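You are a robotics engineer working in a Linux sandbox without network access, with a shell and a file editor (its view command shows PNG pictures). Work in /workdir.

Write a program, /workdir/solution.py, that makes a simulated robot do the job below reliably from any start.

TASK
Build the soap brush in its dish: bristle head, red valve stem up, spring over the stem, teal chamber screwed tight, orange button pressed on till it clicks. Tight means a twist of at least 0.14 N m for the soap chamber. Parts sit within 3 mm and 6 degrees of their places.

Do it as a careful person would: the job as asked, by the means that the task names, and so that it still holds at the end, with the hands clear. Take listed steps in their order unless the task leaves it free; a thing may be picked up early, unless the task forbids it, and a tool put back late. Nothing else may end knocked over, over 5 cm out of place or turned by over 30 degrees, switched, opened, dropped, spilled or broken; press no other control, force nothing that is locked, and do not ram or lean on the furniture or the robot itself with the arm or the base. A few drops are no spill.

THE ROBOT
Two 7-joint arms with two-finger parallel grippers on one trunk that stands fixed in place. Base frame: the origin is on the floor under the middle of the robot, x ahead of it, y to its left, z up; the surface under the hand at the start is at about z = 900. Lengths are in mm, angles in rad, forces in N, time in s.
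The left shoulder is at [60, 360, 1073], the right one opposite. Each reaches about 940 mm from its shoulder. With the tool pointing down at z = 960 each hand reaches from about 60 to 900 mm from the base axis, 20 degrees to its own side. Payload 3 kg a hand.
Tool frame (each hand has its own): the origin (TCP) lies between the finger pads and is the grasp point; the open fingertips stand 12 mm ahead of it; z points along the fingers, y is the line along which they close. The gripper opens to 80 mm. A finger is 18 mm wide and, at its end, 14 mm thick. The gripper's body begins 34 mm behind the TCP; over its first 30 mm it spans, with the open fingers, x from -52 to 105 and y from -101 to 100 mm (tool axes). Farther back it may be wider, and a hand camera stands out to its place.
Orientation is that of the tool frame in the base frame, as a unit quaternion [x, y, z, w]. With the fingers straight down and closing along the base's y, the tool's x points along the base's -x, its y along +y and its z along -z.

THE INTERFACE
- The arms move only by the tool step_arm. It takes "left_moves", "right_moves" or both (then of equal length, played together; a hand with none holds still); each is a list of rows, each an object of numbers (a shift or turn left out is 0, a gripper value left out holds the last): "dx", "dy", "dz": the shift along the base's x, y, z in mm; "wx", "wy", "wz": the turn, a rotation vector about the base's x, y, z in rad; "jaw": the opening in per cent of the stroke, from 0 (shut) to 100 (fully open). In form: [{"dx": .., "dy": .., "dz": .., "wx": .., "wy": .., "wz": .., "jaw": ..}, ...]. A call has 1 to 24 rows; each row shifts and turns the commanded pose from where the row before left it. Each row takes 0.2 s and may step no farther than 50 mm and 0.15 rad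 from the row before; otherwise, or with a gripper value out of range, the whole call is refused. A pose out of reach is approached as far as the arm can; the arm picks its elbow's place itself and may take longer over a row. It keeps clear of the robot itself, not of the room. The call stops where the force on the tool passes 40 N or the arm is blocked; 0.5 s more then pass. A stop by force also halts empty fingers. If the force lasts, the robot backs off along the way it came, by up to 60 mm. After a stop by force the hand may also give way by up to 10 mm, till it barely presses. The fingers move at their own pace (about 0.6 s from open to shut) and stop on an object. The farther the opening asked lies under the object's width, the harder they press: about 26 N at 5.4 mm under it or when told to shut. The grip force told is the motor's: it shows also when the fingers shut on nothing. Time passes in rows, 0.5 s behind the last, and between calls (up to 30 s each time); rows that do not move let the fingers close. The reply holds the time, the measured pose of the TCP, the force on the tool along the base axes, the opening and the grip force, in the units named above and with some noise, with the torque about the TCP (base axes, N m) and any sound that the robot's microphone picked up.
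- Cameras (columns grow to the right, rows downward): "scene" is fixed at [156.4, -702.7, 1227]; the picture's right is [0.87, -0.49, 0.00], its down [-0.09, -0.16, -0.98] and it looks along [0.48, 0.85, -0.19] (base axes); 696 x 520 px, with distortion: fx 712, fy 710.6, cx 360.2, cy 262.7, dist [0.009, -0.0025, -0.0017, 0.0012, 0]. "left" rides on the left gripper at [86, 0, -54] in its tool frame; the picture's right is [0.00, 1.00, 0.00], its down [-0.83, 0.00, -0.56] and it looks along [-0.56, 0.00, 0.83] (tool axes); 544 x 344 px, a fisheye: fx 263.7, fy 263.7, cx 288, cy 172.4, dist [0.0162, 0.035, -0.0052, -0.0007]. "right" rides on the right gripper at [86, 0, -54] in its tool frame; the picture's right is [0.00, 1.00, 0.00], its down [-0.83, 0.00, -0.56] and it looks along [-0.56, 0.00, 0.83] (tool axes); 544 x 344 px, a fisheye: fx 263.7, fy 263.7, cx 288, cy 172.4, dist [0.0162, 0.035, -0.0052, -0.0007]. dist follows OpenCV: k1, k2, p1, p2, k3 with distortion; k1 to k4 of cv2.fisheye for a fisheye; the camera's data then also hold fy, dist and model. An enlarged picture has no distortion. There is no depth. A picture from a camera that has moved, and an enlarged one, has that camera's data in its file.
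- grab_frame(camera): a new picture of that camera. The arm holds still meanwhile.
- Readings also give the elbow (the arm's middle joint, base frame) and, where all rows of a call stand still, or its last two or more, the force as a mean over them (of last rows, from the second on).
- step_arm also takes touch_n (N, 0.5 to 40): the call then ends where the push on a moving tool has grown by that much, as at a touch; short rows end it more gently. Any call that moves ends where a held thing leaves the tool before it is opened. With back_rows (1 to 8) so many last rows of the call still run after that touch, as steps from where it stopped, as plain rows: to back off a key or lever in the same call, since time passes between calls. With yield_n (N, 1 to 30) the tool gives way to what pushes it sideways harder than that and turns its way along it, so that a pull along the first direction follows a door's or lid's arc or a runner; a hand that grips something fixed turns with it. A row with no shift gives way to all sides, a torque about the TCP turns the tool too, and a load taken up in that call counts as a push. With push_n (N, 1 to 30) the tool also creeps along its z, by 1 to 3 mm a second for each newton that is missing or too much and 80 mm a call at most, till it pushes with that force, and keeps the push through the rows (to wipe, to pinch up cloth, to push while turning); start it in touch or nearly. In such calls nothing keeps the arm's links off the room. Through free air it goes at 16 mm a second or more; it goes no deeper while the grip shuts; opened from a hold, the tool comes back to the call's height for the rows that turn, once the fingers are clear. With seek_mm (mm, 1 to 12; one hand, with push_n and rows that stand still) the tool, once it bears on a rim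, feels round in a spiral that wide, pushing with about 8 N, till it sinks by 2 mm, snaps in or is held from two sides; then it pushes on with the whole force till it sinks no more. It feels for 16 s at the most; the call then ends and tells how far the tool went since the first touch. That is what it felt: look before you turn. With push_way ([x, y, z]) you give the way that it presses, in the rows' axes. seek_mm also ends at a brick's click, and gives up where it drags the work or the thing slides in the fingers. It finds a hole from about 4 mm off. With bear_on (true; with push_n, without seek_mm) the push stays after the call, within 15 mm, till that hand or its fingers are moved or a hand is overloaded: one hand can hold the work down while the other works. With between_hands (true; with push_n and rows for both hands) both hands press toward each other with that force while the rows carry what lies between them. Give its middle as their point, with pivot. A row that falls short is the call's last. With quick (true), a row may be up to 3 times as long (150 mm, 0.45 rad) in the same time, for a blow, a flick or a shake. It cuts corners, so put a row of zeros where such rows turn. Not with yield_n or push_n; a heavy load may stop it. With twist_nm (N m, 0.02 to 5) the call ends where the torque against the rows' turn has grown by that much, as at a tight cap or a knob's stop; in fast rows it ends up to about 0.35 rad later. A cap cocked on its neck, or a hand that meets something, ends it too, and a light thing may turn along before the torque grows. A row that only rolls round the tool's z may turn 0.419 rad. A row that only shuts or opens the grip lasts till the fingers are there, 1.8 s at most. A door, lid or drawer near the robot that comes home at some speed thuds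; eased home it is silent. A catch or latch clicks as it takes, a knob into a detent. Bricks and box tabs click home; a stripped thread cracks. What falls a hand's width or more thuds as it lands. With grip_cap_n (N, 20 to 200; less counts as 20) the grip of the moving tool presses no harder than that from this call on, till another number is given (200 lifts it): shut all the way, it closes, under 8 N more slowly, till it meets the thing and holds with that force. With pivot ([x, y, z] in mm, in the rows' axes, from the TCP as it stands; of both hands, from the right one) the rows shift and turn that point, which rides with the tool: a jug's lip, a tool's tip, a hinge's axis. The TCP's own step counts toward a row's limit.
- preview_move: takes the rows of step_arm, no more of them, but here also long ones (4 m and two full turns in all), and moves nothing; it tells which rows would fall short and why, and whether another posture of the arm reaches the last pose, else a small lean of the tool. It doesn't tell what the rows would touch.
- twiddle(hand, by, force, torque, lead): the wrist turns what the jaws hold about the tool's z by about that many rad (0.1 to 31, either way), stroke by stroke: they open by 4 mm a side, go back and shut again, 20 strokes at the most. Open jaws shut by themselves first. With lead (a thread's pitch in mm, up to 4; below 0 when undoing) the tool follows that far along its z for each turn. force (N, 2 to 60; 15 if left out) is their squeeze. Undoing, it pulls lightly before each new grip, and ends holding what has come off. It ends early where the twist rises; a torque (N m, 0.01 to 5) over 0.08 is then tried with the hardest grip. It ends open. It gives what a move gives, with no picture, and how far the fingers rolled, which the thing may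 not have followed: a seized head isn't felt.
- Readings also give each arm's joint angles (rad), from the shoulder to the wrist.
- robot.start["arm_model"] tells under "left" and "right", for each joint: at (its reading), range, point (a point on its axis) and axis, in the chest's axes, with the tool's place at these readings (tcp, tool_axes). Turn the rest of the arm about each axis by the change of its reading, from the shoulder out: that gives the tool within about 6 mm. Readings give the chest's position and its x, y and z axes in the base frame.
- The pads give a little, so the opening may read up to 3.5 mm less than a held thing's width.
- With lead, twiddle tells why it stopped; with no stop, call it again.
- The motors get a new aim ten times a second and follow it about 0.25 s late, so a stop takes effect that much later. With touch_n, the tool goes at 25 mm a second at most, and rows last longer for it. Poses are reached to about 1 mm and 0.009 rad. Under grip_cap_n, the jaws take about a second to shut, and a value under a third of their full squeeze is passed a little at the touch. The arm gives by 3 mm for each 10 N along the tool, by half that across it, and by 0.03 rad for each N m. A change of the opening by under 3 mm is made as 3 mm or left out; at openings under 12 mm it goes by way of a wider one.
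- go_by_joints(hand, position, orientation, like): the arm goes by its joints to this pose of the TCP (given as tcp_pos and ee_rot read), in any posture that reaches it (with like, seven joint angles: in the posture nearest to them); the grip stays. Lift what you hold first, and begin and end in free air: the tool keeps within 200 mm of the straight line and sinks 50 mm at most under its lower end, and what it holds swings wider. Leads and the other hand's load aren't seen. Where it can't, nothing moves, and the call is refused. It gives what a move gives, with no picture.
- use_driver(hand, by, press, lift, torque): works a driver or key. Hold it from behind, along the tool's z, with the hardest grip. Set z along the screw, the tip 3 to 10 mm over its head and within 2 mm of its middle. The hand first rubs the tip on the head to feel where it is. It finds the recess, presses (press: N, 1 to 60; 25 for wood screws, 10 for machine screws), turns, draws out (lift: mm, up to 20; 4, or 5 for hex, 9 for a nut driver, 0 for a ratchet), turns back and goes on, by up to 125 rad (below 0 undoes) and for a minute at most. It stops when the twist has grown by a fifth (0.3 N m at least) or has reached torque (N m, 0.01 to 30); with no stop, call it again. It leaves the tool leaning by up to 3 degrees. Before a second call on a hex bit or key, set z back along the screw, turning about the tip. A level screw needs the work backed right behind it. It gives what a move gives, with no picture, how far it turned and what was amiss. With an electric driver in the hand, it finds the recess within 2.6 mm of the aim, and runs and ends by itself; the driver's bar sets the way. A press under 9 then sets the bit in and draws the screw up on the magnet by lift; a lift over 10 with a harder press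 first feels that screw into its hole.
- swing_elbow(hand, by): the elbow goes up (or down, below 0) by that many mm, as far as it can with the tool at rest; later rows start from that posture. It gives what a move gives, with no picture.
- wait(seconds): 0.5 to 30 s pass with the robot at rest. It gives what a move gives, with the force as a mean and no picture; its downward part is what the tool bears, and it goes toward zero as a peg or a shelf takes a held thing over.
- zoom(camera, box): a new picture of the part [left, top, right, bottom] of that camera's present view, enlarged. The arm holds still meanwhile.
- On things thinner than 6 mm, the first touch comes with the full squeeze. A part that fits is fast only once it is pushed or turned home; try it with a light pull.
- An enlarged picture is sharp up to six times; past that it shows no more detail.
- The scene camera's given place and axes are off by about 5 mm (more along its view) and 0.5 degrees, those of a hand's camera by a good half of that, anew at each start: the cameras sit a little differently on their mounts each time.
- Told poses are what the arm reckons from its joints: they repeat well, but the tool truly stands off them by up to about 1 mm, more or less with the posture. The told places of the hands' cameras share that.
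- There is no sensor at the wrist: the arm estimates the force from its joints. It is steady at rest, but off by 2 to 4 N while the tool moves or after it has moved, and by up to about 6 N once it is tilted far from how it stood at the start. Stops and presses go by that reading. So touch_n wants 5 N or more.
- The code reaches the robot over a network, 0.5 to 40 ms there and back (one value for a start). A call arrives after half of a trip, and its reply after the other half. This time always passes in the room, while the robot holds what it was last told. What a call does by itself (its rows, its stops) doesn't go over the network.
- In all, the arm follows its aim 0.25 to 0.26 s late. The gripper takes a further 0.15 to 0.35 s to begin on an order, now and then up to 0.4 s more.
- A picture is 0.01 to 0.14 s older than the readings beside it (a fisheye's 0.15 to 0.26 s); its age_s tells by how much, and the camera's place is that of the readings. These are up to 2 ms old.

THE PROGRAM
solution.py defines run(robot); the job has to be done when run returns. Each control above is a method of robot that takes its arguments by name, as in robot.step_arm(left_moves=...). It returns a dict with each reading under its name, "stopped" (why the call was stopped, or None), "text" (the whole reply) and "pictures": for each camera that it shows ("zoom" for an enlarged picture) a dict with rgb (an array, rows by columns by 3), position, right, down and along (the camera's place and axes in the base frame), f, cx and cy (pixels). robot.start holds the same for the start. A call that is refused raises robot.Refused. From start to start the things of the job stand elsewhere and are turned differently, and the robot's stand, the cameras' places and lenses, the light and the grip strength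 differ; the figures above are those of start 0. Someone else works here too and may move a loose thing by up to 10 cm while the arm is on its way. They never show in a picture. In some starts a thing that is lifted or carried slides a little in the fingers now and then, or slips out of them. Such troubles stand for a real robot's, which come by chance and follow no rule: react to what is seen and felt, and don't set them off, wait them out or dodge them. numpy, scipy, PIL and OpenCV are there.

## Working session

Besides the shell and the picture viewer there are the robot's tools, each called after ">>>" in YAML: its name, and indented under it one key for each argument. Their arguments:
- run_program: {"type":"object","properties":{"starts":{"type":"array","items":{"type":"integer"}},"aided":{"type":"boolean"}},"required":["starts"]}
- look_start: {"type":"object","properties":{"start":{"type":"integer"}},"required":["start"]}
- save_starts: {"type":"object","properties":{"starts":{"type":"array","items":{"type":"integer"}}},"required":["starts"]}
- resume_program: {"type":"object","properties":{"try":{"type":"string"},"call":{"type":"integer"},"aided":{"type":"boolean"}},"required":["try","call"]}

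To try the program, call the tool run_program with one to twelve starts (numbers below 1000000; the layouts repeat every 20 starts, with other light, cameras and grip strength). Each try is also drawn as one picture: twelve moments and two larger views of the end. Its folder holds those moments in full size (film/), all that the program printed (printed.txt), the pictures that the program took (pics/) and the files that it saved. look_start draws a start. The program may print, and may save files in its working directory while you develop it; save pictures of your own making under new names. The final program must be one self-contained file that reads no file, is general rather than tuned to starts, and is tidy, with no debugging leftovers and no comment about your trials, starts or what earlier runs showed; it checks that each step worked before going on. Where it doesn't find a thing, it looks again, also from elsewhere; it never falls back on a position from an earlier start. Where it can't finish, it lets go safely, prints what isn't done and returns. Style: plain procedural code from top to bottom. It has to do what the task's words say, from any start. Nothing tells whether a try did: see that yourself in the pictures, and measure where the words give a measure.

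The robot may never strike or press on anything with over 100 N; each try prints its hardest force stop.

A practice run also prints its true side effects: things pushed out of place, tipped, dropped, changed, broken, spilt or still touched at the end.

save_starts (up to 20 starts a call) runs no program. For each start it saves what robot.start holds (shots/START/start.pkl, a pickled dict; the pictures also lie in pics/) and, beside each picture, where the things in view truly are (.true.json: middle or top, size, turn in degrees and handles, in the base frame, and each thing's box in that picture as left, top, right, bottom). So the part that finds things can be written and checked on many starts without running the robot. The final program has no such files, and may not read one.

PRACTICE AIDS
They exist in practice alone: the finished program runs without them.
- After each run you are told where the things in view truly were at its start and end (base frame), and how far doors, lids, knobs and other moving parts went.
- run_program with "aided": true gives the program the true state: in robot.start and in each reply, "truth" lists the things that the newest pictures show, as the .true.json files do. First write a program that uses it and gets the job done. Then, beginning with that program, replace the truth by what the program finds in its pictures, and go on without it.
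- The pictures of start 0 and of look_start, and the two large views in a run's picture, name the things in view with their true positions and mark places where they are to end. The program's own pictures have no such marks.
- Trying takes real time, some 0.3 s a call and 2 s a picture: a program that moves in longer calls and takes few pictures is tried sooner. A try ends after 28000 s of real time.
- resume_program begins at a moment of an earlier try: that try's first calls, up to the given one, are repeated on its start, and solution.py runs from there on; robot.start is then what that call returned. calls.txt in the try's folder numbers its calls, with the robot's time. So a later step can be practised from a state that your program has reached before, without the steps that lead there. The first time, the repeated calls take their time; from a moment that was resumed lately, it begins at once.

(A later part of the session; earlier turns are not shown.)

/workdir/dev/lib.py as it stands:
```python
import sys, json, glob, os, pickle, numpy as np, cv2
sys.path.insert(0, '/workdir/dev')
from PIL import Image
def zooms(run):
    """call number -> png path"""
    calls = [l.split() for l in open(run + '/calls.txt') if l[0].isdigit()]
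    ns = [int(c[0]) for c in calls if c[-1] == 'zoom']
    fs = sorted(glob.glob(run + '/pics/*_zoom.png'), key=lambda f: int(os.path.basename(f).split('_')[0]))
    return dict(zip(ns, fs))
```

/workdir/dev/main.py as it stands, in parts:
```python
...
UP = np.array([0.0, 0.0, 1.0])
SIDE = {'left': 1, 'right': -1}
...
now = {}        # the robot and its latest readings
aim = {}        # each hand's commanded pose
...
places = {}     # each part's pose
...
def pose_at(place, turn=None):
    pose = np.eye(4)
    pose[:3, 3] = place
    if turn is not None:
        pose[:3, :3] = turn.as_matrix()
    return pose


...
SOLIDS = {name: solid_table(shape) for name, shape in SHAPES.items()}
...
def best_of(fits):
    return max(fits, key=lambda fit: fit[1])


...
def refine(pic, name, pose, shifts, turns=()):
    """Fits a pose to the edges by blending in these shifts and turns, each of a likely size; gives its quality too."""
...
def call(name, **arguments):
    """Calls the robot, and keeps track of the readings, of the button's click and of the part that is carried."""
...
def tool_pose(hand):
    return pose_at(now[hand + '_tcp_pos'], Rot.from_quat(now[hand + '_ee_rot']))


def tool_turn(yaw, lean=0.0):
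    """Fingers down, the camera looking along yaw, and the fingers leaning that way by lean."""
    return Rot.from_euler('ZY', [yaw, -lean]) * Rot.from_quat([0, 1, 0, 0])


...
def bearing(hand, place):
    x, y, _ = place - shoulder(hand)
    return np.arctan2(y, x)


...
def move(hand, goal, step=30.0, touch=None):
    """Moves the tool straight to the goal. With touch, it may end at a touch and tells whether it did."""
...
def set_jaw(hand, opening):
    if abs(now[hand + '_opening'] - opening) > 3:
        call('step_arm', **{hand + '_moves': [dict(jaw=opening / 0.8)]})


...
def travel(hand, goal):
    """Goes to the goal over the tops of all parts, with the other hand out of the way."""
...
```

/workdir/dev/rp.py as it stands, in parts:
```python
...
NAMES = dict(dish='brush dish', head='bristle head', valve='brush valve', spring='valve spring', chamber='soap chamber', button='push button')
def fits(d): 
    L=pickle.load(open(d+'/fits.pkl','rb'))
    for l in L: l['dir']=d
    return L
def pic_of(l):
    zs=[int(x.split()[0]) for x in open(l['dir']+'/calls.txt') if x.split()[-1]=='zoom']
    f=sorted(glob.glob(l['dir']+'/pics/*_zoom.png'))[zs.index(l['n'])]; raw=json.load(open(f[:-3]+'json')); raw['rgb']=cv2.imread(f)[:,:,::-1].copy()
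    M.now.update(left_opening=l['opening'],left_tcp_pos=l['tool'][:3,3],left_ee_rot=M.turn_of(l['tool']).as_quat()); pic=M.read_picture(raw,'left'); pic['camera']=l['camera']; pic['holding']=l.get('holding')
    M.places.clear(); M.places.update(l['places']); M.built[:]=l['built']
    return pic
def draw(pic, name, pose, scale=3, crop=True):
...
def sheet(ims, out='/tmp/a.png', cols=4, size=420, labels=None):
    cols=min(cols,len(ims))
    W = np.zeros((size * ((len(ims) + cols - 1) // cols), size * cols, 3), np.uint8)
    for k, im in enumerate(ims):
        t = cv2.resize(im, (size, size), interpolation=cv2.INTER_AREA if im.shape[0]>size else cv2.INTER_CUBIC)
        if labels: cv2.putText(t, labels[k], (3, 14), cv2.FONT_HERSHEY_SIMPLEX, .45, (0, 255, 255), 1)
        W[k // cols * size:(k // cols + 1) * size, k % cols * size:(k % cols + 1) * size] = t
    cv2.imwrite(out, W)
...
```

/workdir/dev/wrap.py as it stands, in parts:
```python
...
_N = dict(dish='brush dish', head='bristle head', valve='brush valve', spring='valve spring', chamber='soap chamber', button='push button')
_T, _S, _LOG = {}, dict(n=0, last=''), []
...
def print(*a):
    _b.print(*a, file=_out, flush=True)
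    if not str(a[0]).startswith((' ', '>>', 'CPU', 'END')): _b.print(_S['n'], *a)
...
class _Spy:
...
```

View /tmp/a.png

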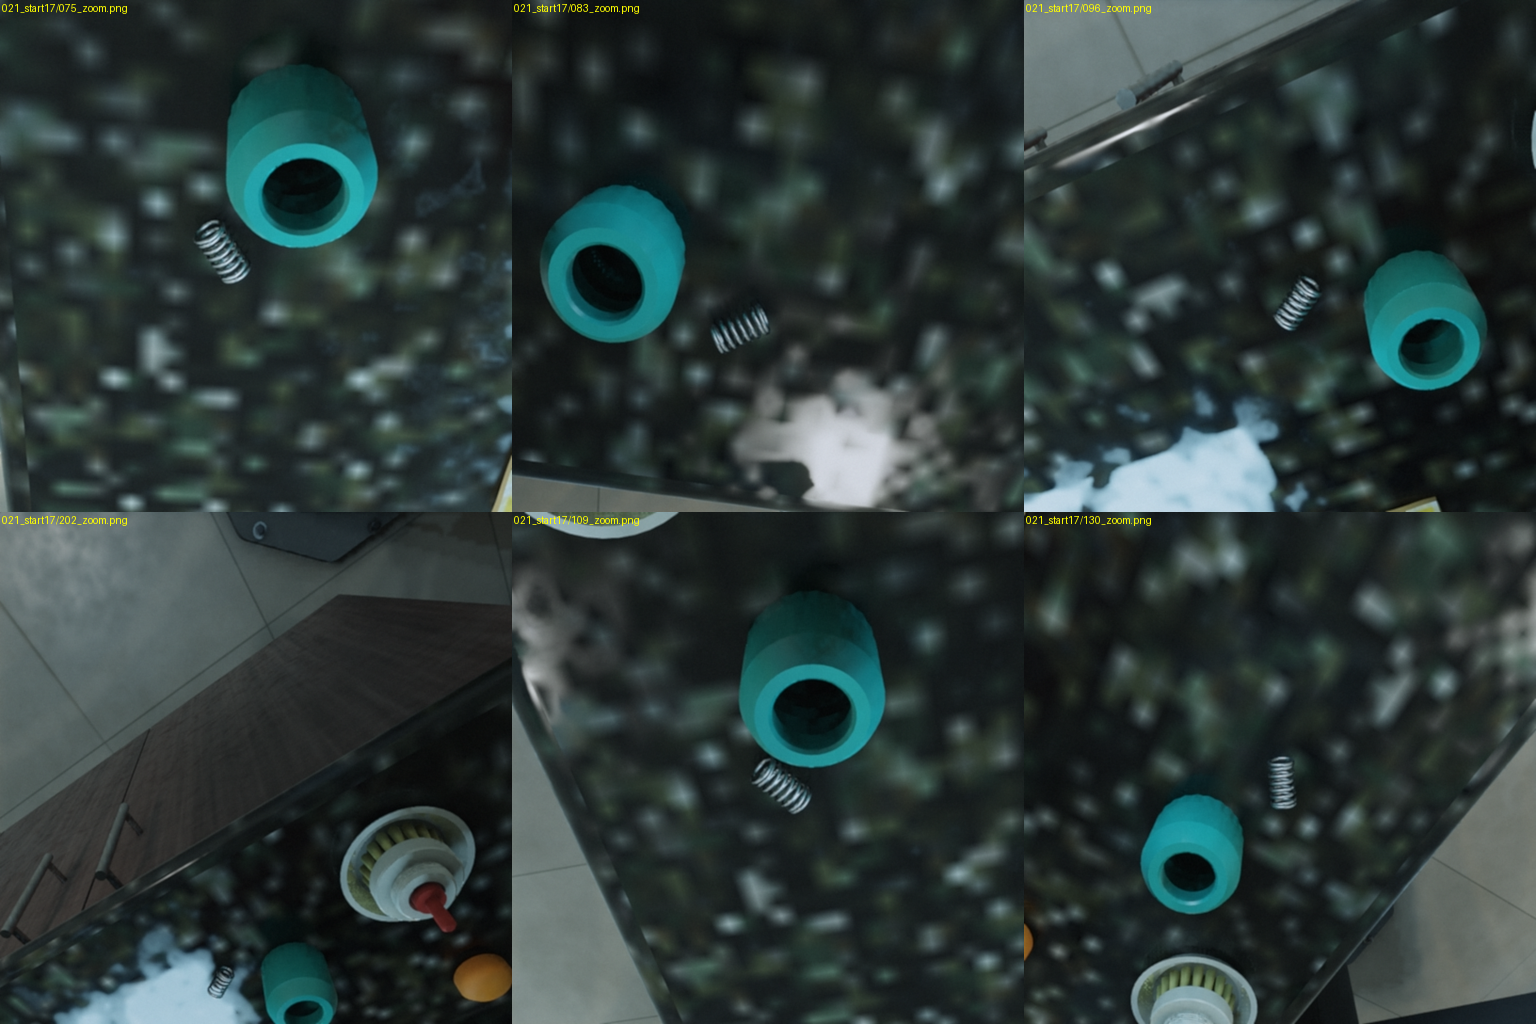

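```bash
cd /workdir && python3 - <<'E'
import sys; sys.path.insert(0,'/workdir/dev')
from lib import *; from mont import mont
ims=[]
for run,n,box in (('021_start16',64,(150,100,400,440)),('021_start17',47,None),('021_start14',57,None),('021_start17',67,(190,300,300,410))):
    im=Image.open(zooms('/workdir/runs/'+run)[n]).convert('RGB')
    if box: im=im.crop(box)
    s=700/max(im.size); im=im.resize((int(im.width*s),int(im.height*s)),Image.BICUBIC)
    ims.append(im)
W=Image.new('RGB',(1400,1400))
for k,i in enumerate(ims): W.paste(i,(k%2*700,k//2*700))
W.save('/tmp/a.png')
E
```

```text
(no output)
```

View /tmp/a.png

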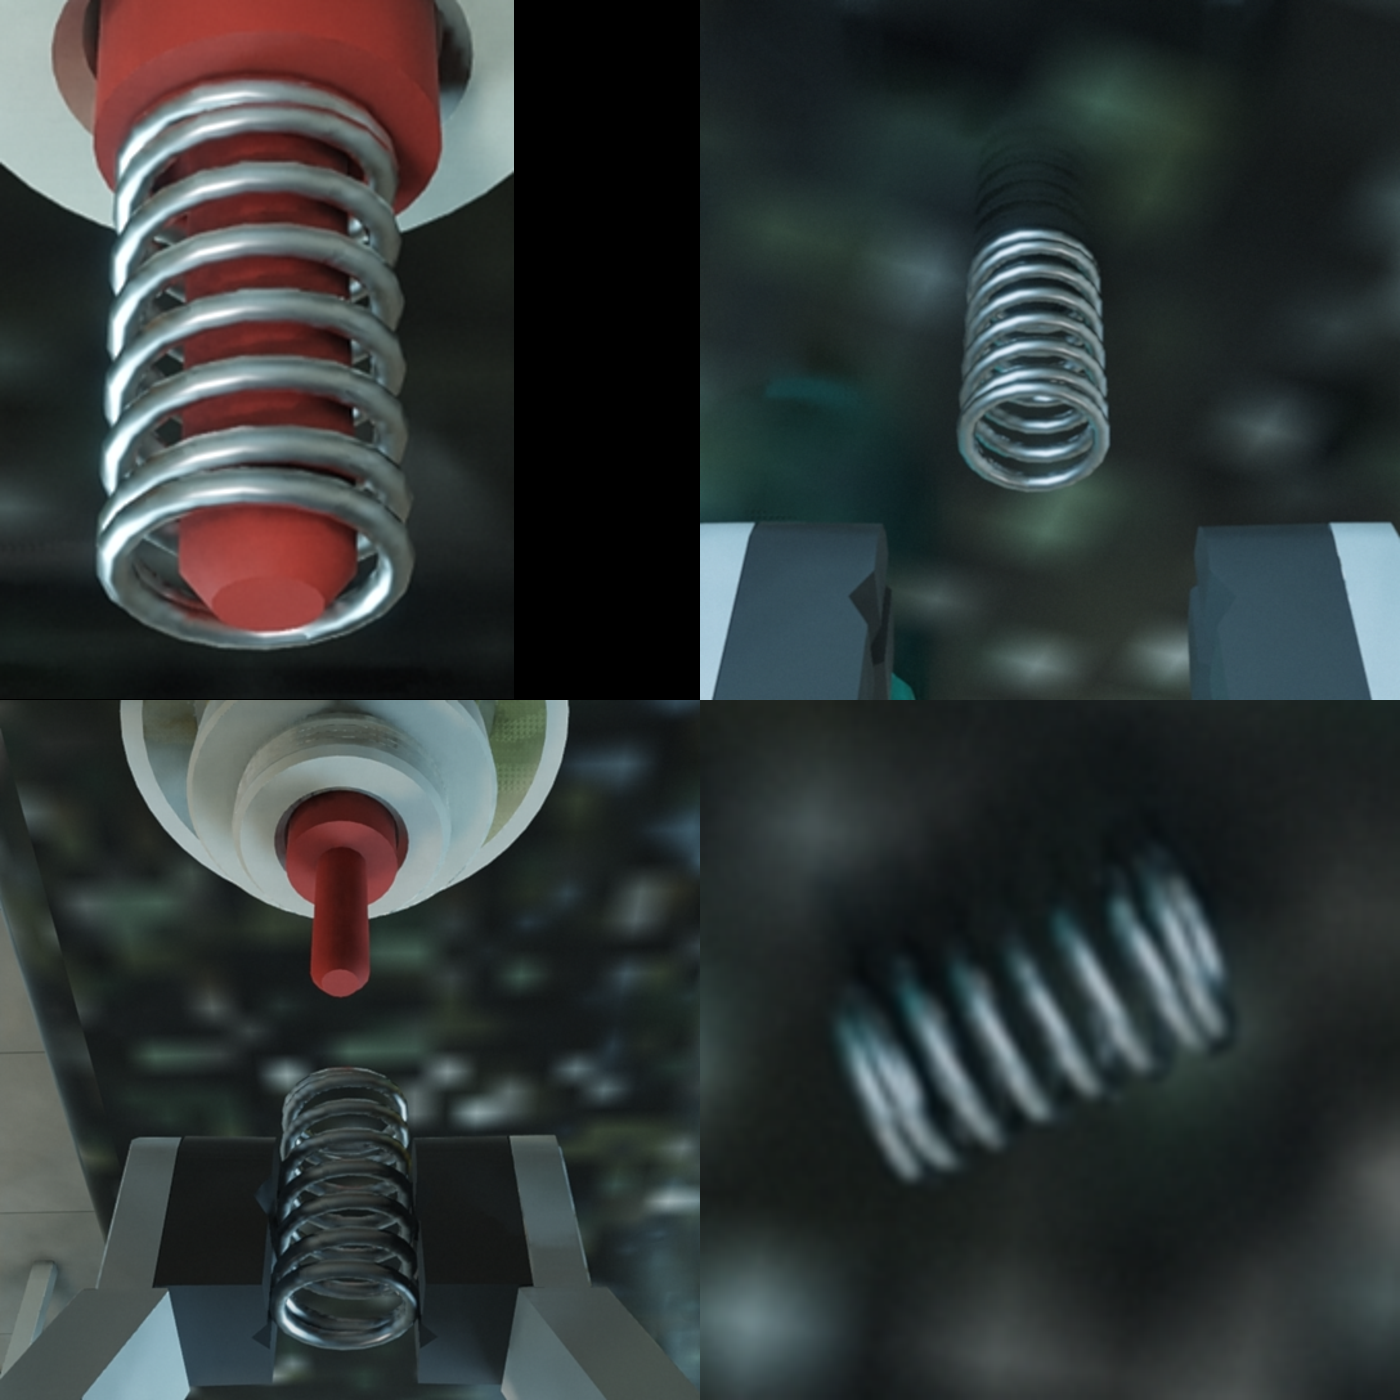

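```bash
cd /workdir
cat > dev/exp1.py <<'E'

def truth(hand, name, near):
    raw = now['robot'].zoom(camera=hand, box=[150, 60, 420, 330])
    _T.update({t['name']: t for t in raw.get('truth', [])})
    t = _T[_N[name]]
    return np.array([t['centre'][0], t['centre'][1], t['foot_top_z'][0]], float)

def run(robot):
    now.update(robot.start, robot=_Spy(robot))
    aim.update({hand: tool_pose(hand) for hand in SIDE})
    _T.update({t['name']: t for t in robot.start['truth']})
    hand = 'right'
    c = np.array([*_T[_N['chamber']]['centre'][:2], 900.0])
    rng = np.random.default_rng(1)
    b = bearing(hand, c)
    travel(hand, pose_at(c + 90 * UP, tool_turn(b)))
    set_jaw(hand, 72)
    c = truth(hand, 'chamber', c)
    for k in range(60):
        h = (34.5, 31, 27)[k % 3]
        yaw = b + rng.uniform(-0.3, 0.3)
        move(hand, pose_at([c[0], c[1], 900 + h], tool_turn(yaw)))
        set_jaw(hand, 0)
        o, g = now[hand + '_opening'], now[hand + '_grip_force']
        move(hand, pose_at(4 * UP) @ aim[hand])
        move(hand, pose_at(-4 * UP) @ aim[hand])
        o2 = now[hand + '_opening']
        z = now[hand + '_tcp_pos'][2] - 900
        set_jaw(hand, 72)
        c2 = truth(hand, 'chamber', c)
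        d = np.linalg.norm(c2 - c)
        _b.print(f'{k} h{z:.1f} o{o} {o2} g{g} open{now[hand + "_opening"]} moved{d:.0f}' + (' STUCK' if d > 5 else ''))
        if d > 5:
            set_jaw(hand, 0); move(hand, pose_at(-6 * UP) @ aim[hand], step=2, touch=20); set_jaw(hand, 72)
            c2 = truth(hand, 'chamber', c)
            _b.print('   after push', c2 - tool_pose(hand)[:3, 3])
        c = c2
E
cat dev/main.py dev/wrap.py dev/exp1.py > solution.py
```

```text
(no output)
```

>>> run_program:
  starts: [16]
  aided: true

```text
start 16: the program crashed; ended at 93 s after 82 calls; force stops 0; side effects: sb chamber is still touched; picture: runs/022_start16/film.png
truly, at the start (base frame, mm): brush dish middle [409.0, 26.0, 908.0], turned -45.0 degrees; bristle head middle [471.0, -148.0, 923.0], turned -158.0 degrees; brush valve middle [450.0, 83.0, 922.0], turned -120.0 degrees; valve spring middle [550.0, -72.0, 912.0], turned 83.0 degrees; soap chamber middle [577.0, -10.0, 926.0], turned 70.0 degrees; push button middle [468.0, -39.0, 912.0], turned -80.0 degrees; knob middle [749.0, 425.0, 1175.0], turned -45.0 degrees; kitchen scale middle [601.0, 219.0, 909.0], turned -42.0 degrees; kitchen scale tare button middle [584.0, 119.0, 919.0], slid to -0.0 (shut 0.0, open 2.0); kitchen roll middle [749.0, 425.0, 1024.0], turned -45.0 degrees; dish cloth middle [755.0, 16.0, 904.0], its own corners [[621.0, 16.0, 903.0], [755.0, -117.0, 904.0], [886.0, 18.0, 903.0], [754.0, 146.0, 903.0]], 100% lying open; mug of coffee middle [902.0, -138.0, 947.0], turned -75.0 degrees; milk jug middle [799.0, 269.0, 950.0], turned -135.0 degrees; kitchen roll stand middle [749.0, 425.0, 1037.0], turned -45.0 degrees
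truly, at the end (base frame, mm): brush dish middle [409.0, 26.0, 908.0], turned -45.0 degrees; bristle head middle [471.0, -148.0, 923.0], turned -158.0 degrees; brush valve middle [450.0, 83.0, 922.0], turned -120.0 degrees; valve spring middle [550.0, -72.0, 912.0], turned 83.0 degrees; soap chamber middle [585.0, -24.0, 927.0], turned 45.0 degrees; push button middle [468.0, -39.0, 912.0], turned -80.0 degrees; kitchen scale tare button middle [584.0, 119.0, 919.0], slid to -0.0 (shut 0.0, open 2.0); dish cloth middle [755.0, 16.0, 904.0], its own corners [[621.0, 16.0, 903.0], [755.0, -117.0, 904.0], [886.0, 18.0, 903.0], [754.0, 146.0, 903.0]], 100% lying open; kitchen scale middle [601.0, 219.0, 909.0], turned -42.0 degrees; blender speed dial middle [861.0, 112.0, 985.0], turned to 0.0 degrees (shut 0.0, open 120.0); mug of coffee middle [902.0, -138.0, 947.0], turned -75.0 degrees; knob middle [749.0, 425.0, 1175.0], turned -45.0 degrees; milk jug middle [799.0, 269.0, 950.0], turned -135.0 degrees; blender middle [926.0, 177.0, 975.0], turned -45.0 degrees; kitchen roll middle [749.0, 425.0, 1024.0], turned -45.0 degrees; blender jug middle [944.0, 159.0, 1153.0], turned -45.0 degrees
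truly, parts that move: kitchen scale tare button slides from 0 (shut) to 2 (open) mm: -0 at the start, -0 to -0 on the way, -0 at the end; blender speed dial turns from 0 (shut) to 120 (open) degrees: 0 at the start, 0 to 0 on the way, 0 at the end; dial turns from 0 (shut) to 355 (open) degrees: 0 at the start, 0 to 0 on the way, 0 at the end
0 h34.6 o50.6 50.6 g43.4 open71.5 moved11 STUCK
   after push [ -5.1   8.3 -34.6]
1 h27.7 o51.4 51.4 g44.1 open72.5 moved0
2 h27.3 o51.4 51.4 g44.5 open72.2 moved0
3 h34.4 o51.4 51.4 g44.3 open72.5 moved0
4 h30.6 o51.4 51.4 g44.1 open72.5 moved0
5 h27.0 o51.1 51.1 g43.6 open72.0 moved0
6 h34.7 o51.1 51.1 g43.9 open72.0 moved10 STUCK
   after push [  7.   -7.3 -35.2]
7 h34.1 o51.6 51.6 g43.8 open71.5 moved9 STUCK
   after push [  4.2  -6.9 -35.7]
8 h33.5 o54.7 54.7 g43.8 open71.8 moved10 STUCK
   after push [  4.   -7.1 -35.8]
9 h34.6 o51.6 51.6 g44.0 open71.5 moved8 STUCK
Traceback (most recent call last):
  File "solution.py", line 1098, in run
    set_jaw(hand, 0); move(hand, pose_at(-6 * UP) @ aim[hand], step=2, touch=20); set_jaw(hand, 72)
                      ~~~~^^^^^^^^^^^^^^^^^^^^^^^^^^^^^^^^^^^^^^^^^^^^^^^^^^^^^^
  File "solution.py", line 495, in move
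    raise Trouble(f'the {hand} hand did not get there ({stopped or "out of reach"})')
<run_path>.Trouble: the right hand did not get there (out of reach)
```

```bash
cd /workdir && cat > dev/exp1.py <<'E'

def truth(hand, name):
    raw = now['robot'].zoom(camera=hand, box=[150, 60, 420, 330])
    _T.update({t['name']: t for t in raw.get('truth', [])})
    t = _T[_N[name]]
    return np.array([t['centre'][0], t['centre'][1], t['foot_top_z'][0]], float)

def go(hand, pose, **k):
    for _ in range(2):
        try: return move(hand, pose, **k)
        except Trouble: pass

def run(robot):
    now.update(robot.start, robot=_Spy(robot))
    aim.update({hand: tool_pose(hand) for hand in SIDE})
    _T.update({t['name']: t for t in robot.start['truth']})
    hand = 'right'
    c = home = np.array([*_T[_N['chamber']]['centre'][:2], 900.0])
    rng = np.random.default_rng(1)
    b = bearing(hand, c)
    travel(hand, pose_at(c + 90 * UP, tool_turn(b)))
    set_jaw(hand, 72)
    c = truth(hand, 'chamber')
    stats = {}
    for k in range(120):
        h, cap = ((34.5, 20), (31, 200), (29, 200), (26, 200), (36, 20), (29, 20))[k % 6]
        yaw = b + rng.uniform(-0.3, 0.3)
        go(hand, pose_at([c[0], c[1], 900 + h], tool_turn(yaw)))
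        call('step_arm', right_moves=[dict(jaw=0)], grip_cap_n=cap)
        o, g = now[hand + '_opening'], now[hand + '_grip_force']
        z = now[hand + '_tcp_pos'][2] - 900
        go(hand, pose_at([home[0], home[1], 904 + z], tool_turn(yaw + rng.uniform(-.2, .2))))
        go(hand, pose_at(-4 * UP) @ aim[hand])
        set_jaw(hand, 72)
        c = truth(hand, 'chamber')
        d = np.hypot(*(c - tool_pose(hand)[:3, 3])[:2])
        stats.setdefault((h, cap), []).append((round(z, 1), o, g, d > 5))
        for j in range(4):
            if d < 5: break
            go(hand, pose_at(-7 * UP) @ tool_pose(hand), step=2, touch=25)
            F = now[hand + '_ft_force']; zz = now[hand + '_tcp_pos'][2] - 900
            go(hand, pose_at(3 * UP) @ tool_pose(hand))
            c2 = truth(hand, 'chamber')
            _b.print(k, h, cap, 'stuck; pushed to', round(zz, 1), F, 'then foot', c2[2])
            c = c2
            if c[2] < 901: break
    for key, v in stats.items():
        v = np.array(v, float); _b.print(key, 'n', len(v), 'stuck', v[:, 3].sum(), 'z', v[:, 0].min(), v[:, 0].max(), 'o', v[:, 1].min(), v[:, 1].max(), 'g', v[:, 2].mean().round(1))
E
cat dev/main.py dev/wrap.py dev/exp1.py > solution.py
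```

```text
(no output)
```

>>> run_program:
  starts: [16]
  aided: true

```text
start 16: the program ran to its end; ended at 830 s after 754 calls; force stops 0; side effects: none; picture: runs/023_start16/film.png
truly, at the start (base frame, mm): brush dish middle [409.0, 26.0, 908.0], turned -45.0 degrees; bristle head middle [471.0, -148.0, 923.0], turned -158.0 degrees; brush valve middle [450.0, 83.0, 922.0], turned -120.0 degrees; valve spring middle [550.0, -72.0, 912.0], turned 83.0 degrees; soap chamber middle [577.0, -10.0, 926.0], turned 70.0 degrees; push button middle [468.0, -39.0, 912.0], turned -80.0 degrees; knob middle [749.0, 425.0, 1175.0], turned -45.0 degrees; kitchen scale middle [601.0, 219.0, 909.0], turned -42.0 degrees; kitchen scale tare button middle [584.0, 119.0, 919.0], slid to -0.0 (shut 0.0, open 2.0); kitchen roll middle [749.0, 425.0, 1024.0], turned -45.0 degrees; dish cloth middle [755.0, 16.0, 904.0], its own corners [[621.0, 16.0, 903.0], [755.0, -117.0, 904.0], [886.0, 18.0, 903.0], [754.0, 146.0, 903.0]], 100% lying open; mug of coffee middle [902.0, -138.0, 947.0], turned -75.0 degrees; milk jug middle [799.0, 269.0, 950.0], turned -135.0 degrees; kitchen roll stand middle [749.0, 425.0, 1037.0], turned -45.0 degrees
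truly, at the end (base frame, mm): brush dish middle [409.0, 26.0, 908.0], turned -45.0 degrees; bristle head middle [471.0, -148.0, 923.0], turned -158.0 degrees; brush valve middle [450.0, 83.0, 922.0], turned -120.0 degrees; valve spring middle [550.0, -72.0, 912.0], turned 83.0 degrees; soap chamber middle [578.0, -10.0, 926.0], turned 109.0 degrees; push button middle [468.0, -39.0, 912.0], turned -80.0 degrees; kitchen scale tare button middle [584.0, 119.0, 919.0], slid to -0.0 (shut 0.0, open 2.0); dish cloth middle [755.0, 16.0, 904.0], its own corners [[621.0, 16.0, 903.0], [755.0, -117.0, 904.0], [886.0, 18.0, 903.0], [754.0, 146.0, 903.0]], 100% lying open; kitchen scale middle [601.0, 219.0, 909.0], turned -42.0 degrees; blender speed dial middle [861.0, 112.0, 985.0], turned to 0.0 degrees (shut 0.0, open 120.0); mug of coffee middle [902.0, -138.0, 947.0], turned -75.0 degrees; milk jug middle [799.0, 269.0, 950.0], turned -135.0 degrees; knob middle [749.0, 425.0, 1175.0], turned -45.0 degrees; blender middle [926.0, 177.0, 975.0], turned -45.0 degrees; kitchen roll middle [749.0, 425.0, 1024.0], turned -45.0 degrees; blender jug middle [944.0, 159.0, 1153.0], turned -45.0 degrees
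truly, parts that move: kitchen scale tare button slides from 0 (shut) to 2 (open) mm: -0 at the start, -0 to -0 on the way, -0 at the end; blender speed dial turns from 0 (shut) to 120 (open) degrees: 0 at the start, 0 to 0 on the way, 0 at the end; dial turns from 0 (shut) to 355 (open) degrees: 0 at the start, 0 to 0 on the way, 0 at the end
0 34.5 20 stuck; pushed to 27.5 [0.2, 0.5, -0.7] then foot 900.0
6 34.5 20 stuck; pushed to 33.9 [-0.6, -3.0, 22.0] then foot 900.0
18 34.5 20 stuck; pushed to 27.8 [1.0, 1.1, 0.1] then foot 900.0
24 34.5 20 stuck; pushed to 20.7 [0.1, -0.3, 0.3] then foot 900.0
72 34.5 20 stuck; pushed to 33.6 [-2.2, 0.4, 19.1] then foot 899.0
78 34.5 20 stuck; pushed to 27.7 [-0.3, 1.0, 0.0] then foot 900.0
102 34.5 20 stuck; pushed to 21.8 [-1.3, 0.7, -1.2] then foot 900.0
108 34.5 20 stuck; pushed to 26.9 [-0.4, 0.5, -0.4] then foot 900.0
(34.5, 20) n 20 stuck 8.0 z 34.0 34.9 o 50.9 51.8 g 17.5
(31, 200) n 20 stuck 0.0 z 30.3 31.6 o 50.6 51.4 g 44.0
(29, 200) n 20 stuck 0.0 z 28.4 29.6 o 50.6 51.4 g 43.9
(26, 200) n 20 stuck 0.0 z 25.5 26.5 o 50.6 51.4 g 44.0
(36, 20) n 20 stuck 0.0 z 35.4 36.4 o 50.9 51.6 g 17.7
(29, 20) n 20 stuck 0.0 z 28.5 29.4 o 50.9 51.6 g 17.6
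```

```bash
cd /workdir
sed -i "s#f=sorted(glob.glob(l\['dir'\]+'/pics/\*_zoom.png'))\[#f=sorted(glob.glob(l['dir']+'/pics/*_zoom.png'),key=lambda f:int(f.split('/')[-1].split('_')[0]))[#" dev/rp.py
cat > dev/hx.py <<'E'
import sys; sys.path.insert(0,'dev')
from rp import *
from scipy.optimize import minimize
P=dict(R=6.3,W=0.8,z0=0.8,z1=23.2,N=6.0,hand=1)
def coil(eye, spacing):
    R,W,z0,z1,N,hand=[P[k] for k in ('R','W','z0','z1','N','hand')]
    a=np.arange(-2*np.pi,(N+1)*2*np.pi,spacing/R)
    wire=np.c_[R*np.cos(a),hand*R*np.sin(a),np.interp(a,[0,N*2*np.pi],[z0,z1])]
    ways=np.gradient(wire,axis=0); ways/=np.linalg.norm(ways,axis=1,keepdims=True)
    rays=eye-wire
    across=np.cross(ways,rays); across*=W/np.linalg.norm(across,axis=1,keepdims=True)
    seen=((wire*rays)[:,:2].sum(1)>0)|((a>N*2*np.pi)&(eye[2]>z1))|((a<0)&(eye[2]<z0))
    return np.vstack([(wire+across)[seen],(wire-across)[seen]]),np.vstack([ways[seen]]*2)
old=M.outline
def use():
    M.outline=lambda name,eye,sp: coil(eye,sp) if name=='spring' else old(name,eye,sp)
    M.SOLIDS['spring'][:]=False
def spinfit(pic,pose,dof):
    out=[]
    for ph in np.arange(0,6.28,0.524):
        p=pose@M.pose_at(0,M.Rot.from_euler('z',ph))
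        out.append(M.refine(pic,'spring',p,dof,[0.3*p[:3,2]]))
    return M.best_of(out)
if __name__=='__main__':
    data=[]
    for d in sorted(glob.glob('runs/02[01]_*')):
        for l in fits(d):
            if l['name']=='spring' and l['f'] in('fit_held','fit_askew') and l['q']>.4:
                t=l['truth'][NAMES['spring']]
                pose=l['pose'].copy()
                if l['f']=='fit_askew': pose=M.pose_at([*t['centre'][:2],957.0])
                data.append((pic_of(l),pose,l))
    print(len(data)); M.places.clear(); use()
    for hand in (1,-1):
        P['hand']=hand
        print(hand,[round(spinfit(p,po,np.eye(3))[1],2) for p,po,_ in data])
    for hand in (1,-1):
        P['hand']=hand
        if np.mean([spinfit(p,po,np.eye(3))[1] for p,po,_ in data])>globals().get('bq',0): bq=np.mean([spinfit(p,po,np.eye(3))[1] for p,po,_ in data]); bh=hand
    P['hand']=bh
    poses=[spinfit(p,po,np.eye(3))[0] for p,po,_ in data]
    def f(x):
        P.update(R=x[0],W=x[1],z0=x[2],z1=24-x[2],N=x[3])
        return -np.mean([M.refine(p,'spring',po,.5*np.eye(3),[0.3*po[:3,2]])[1] for (p,_,_),po in zip(data,poses)])
    r=minimize(f,[6.3,.8,.8,6],method='Nelder-Mead',options=dict(maxfev=90,initial_simplex=np.array([6.3,.8,.8,6])+np.vstack([np.zeros(4),np.diag([.15,.1,.2,.1])])))
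    print(r.x,r.fun,bh); f(r.x)
    ims=[]
    for p,po,l in data[:8]:
        po,q=spinfit(p,po,np.eye(3)); ims.append(draw(p,'spring',po)); print(l['f'],round(q,2),po[:3,3],l['pose'][:3,3],l['truth'][NAMES['spring']]['centre'])
    sheet(ims,size=380)
E
timeout 550 python3 dev/hx.py
```

```text
13
1 [np.float64(0.52), np.float64(0.38), np.float64(0.38), np.float64(0.4), np.float64(0.48), np.float64(0.29), np.float64(0.37), np.float64(0.38), np.float64(0.49), np.float64(0.43), np.float64(0.39), np.float64(0.5), np.float64(0.46)]
-1 [np.float64(0.4), np.float64(0.33), np.float64(0.3), np.float64(0.3), np.float64(0.38), np.float64(0.23), np.float64(0.32), np.float64(0.3), np.float64(0.35), np.float64(0.33), np.float64(0.31), np.float64(0.41), np.float64(0.36)]
[6.36 0.8  0.76 5.98] -0.4363761775550919 1
fit_held 0.51 [ 433.53   64.88 1005.91] [ 433.91   64.56 1005.6 ] [434.0, 65.0, 1018.0]
fit_askew 0.46 [433.74  64.99 956.69] [433.36  65.28 957.13] [434.0, 65.0, 969.0]
fit_held 0.38 [ 580.67  -93.73 1004.47] [ 580.58  -93.72 1004.38] [580.0, -93.0, 1017.0]
fit_askew 0.4 [580.72 -94.09 956.67] [581.64 -94.98 955.67] [581.0, -94.0, 969.0]
fit_held 0.47 [ 561.46 -164.38 1005.63] [ 561.61 -164.62 1005.46] [561.0, -166.0, 1017.0]
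fit_askew 0.29 [ 562.14 -167.8   956.98] [ 564.4  -169.59  953.8 ] [562.0, -168.0, 969.0]
fit_held 0.35 [ 424.13   88.77 1005.1 ] [ 424.28   88.77 1004.99] [424.0, 89.0, 1017.0]
fit_askew 0.38 [424.4   89.1  956.78] [425.61  88.2  955.57] [424.0, 89.0, 969.0]
```

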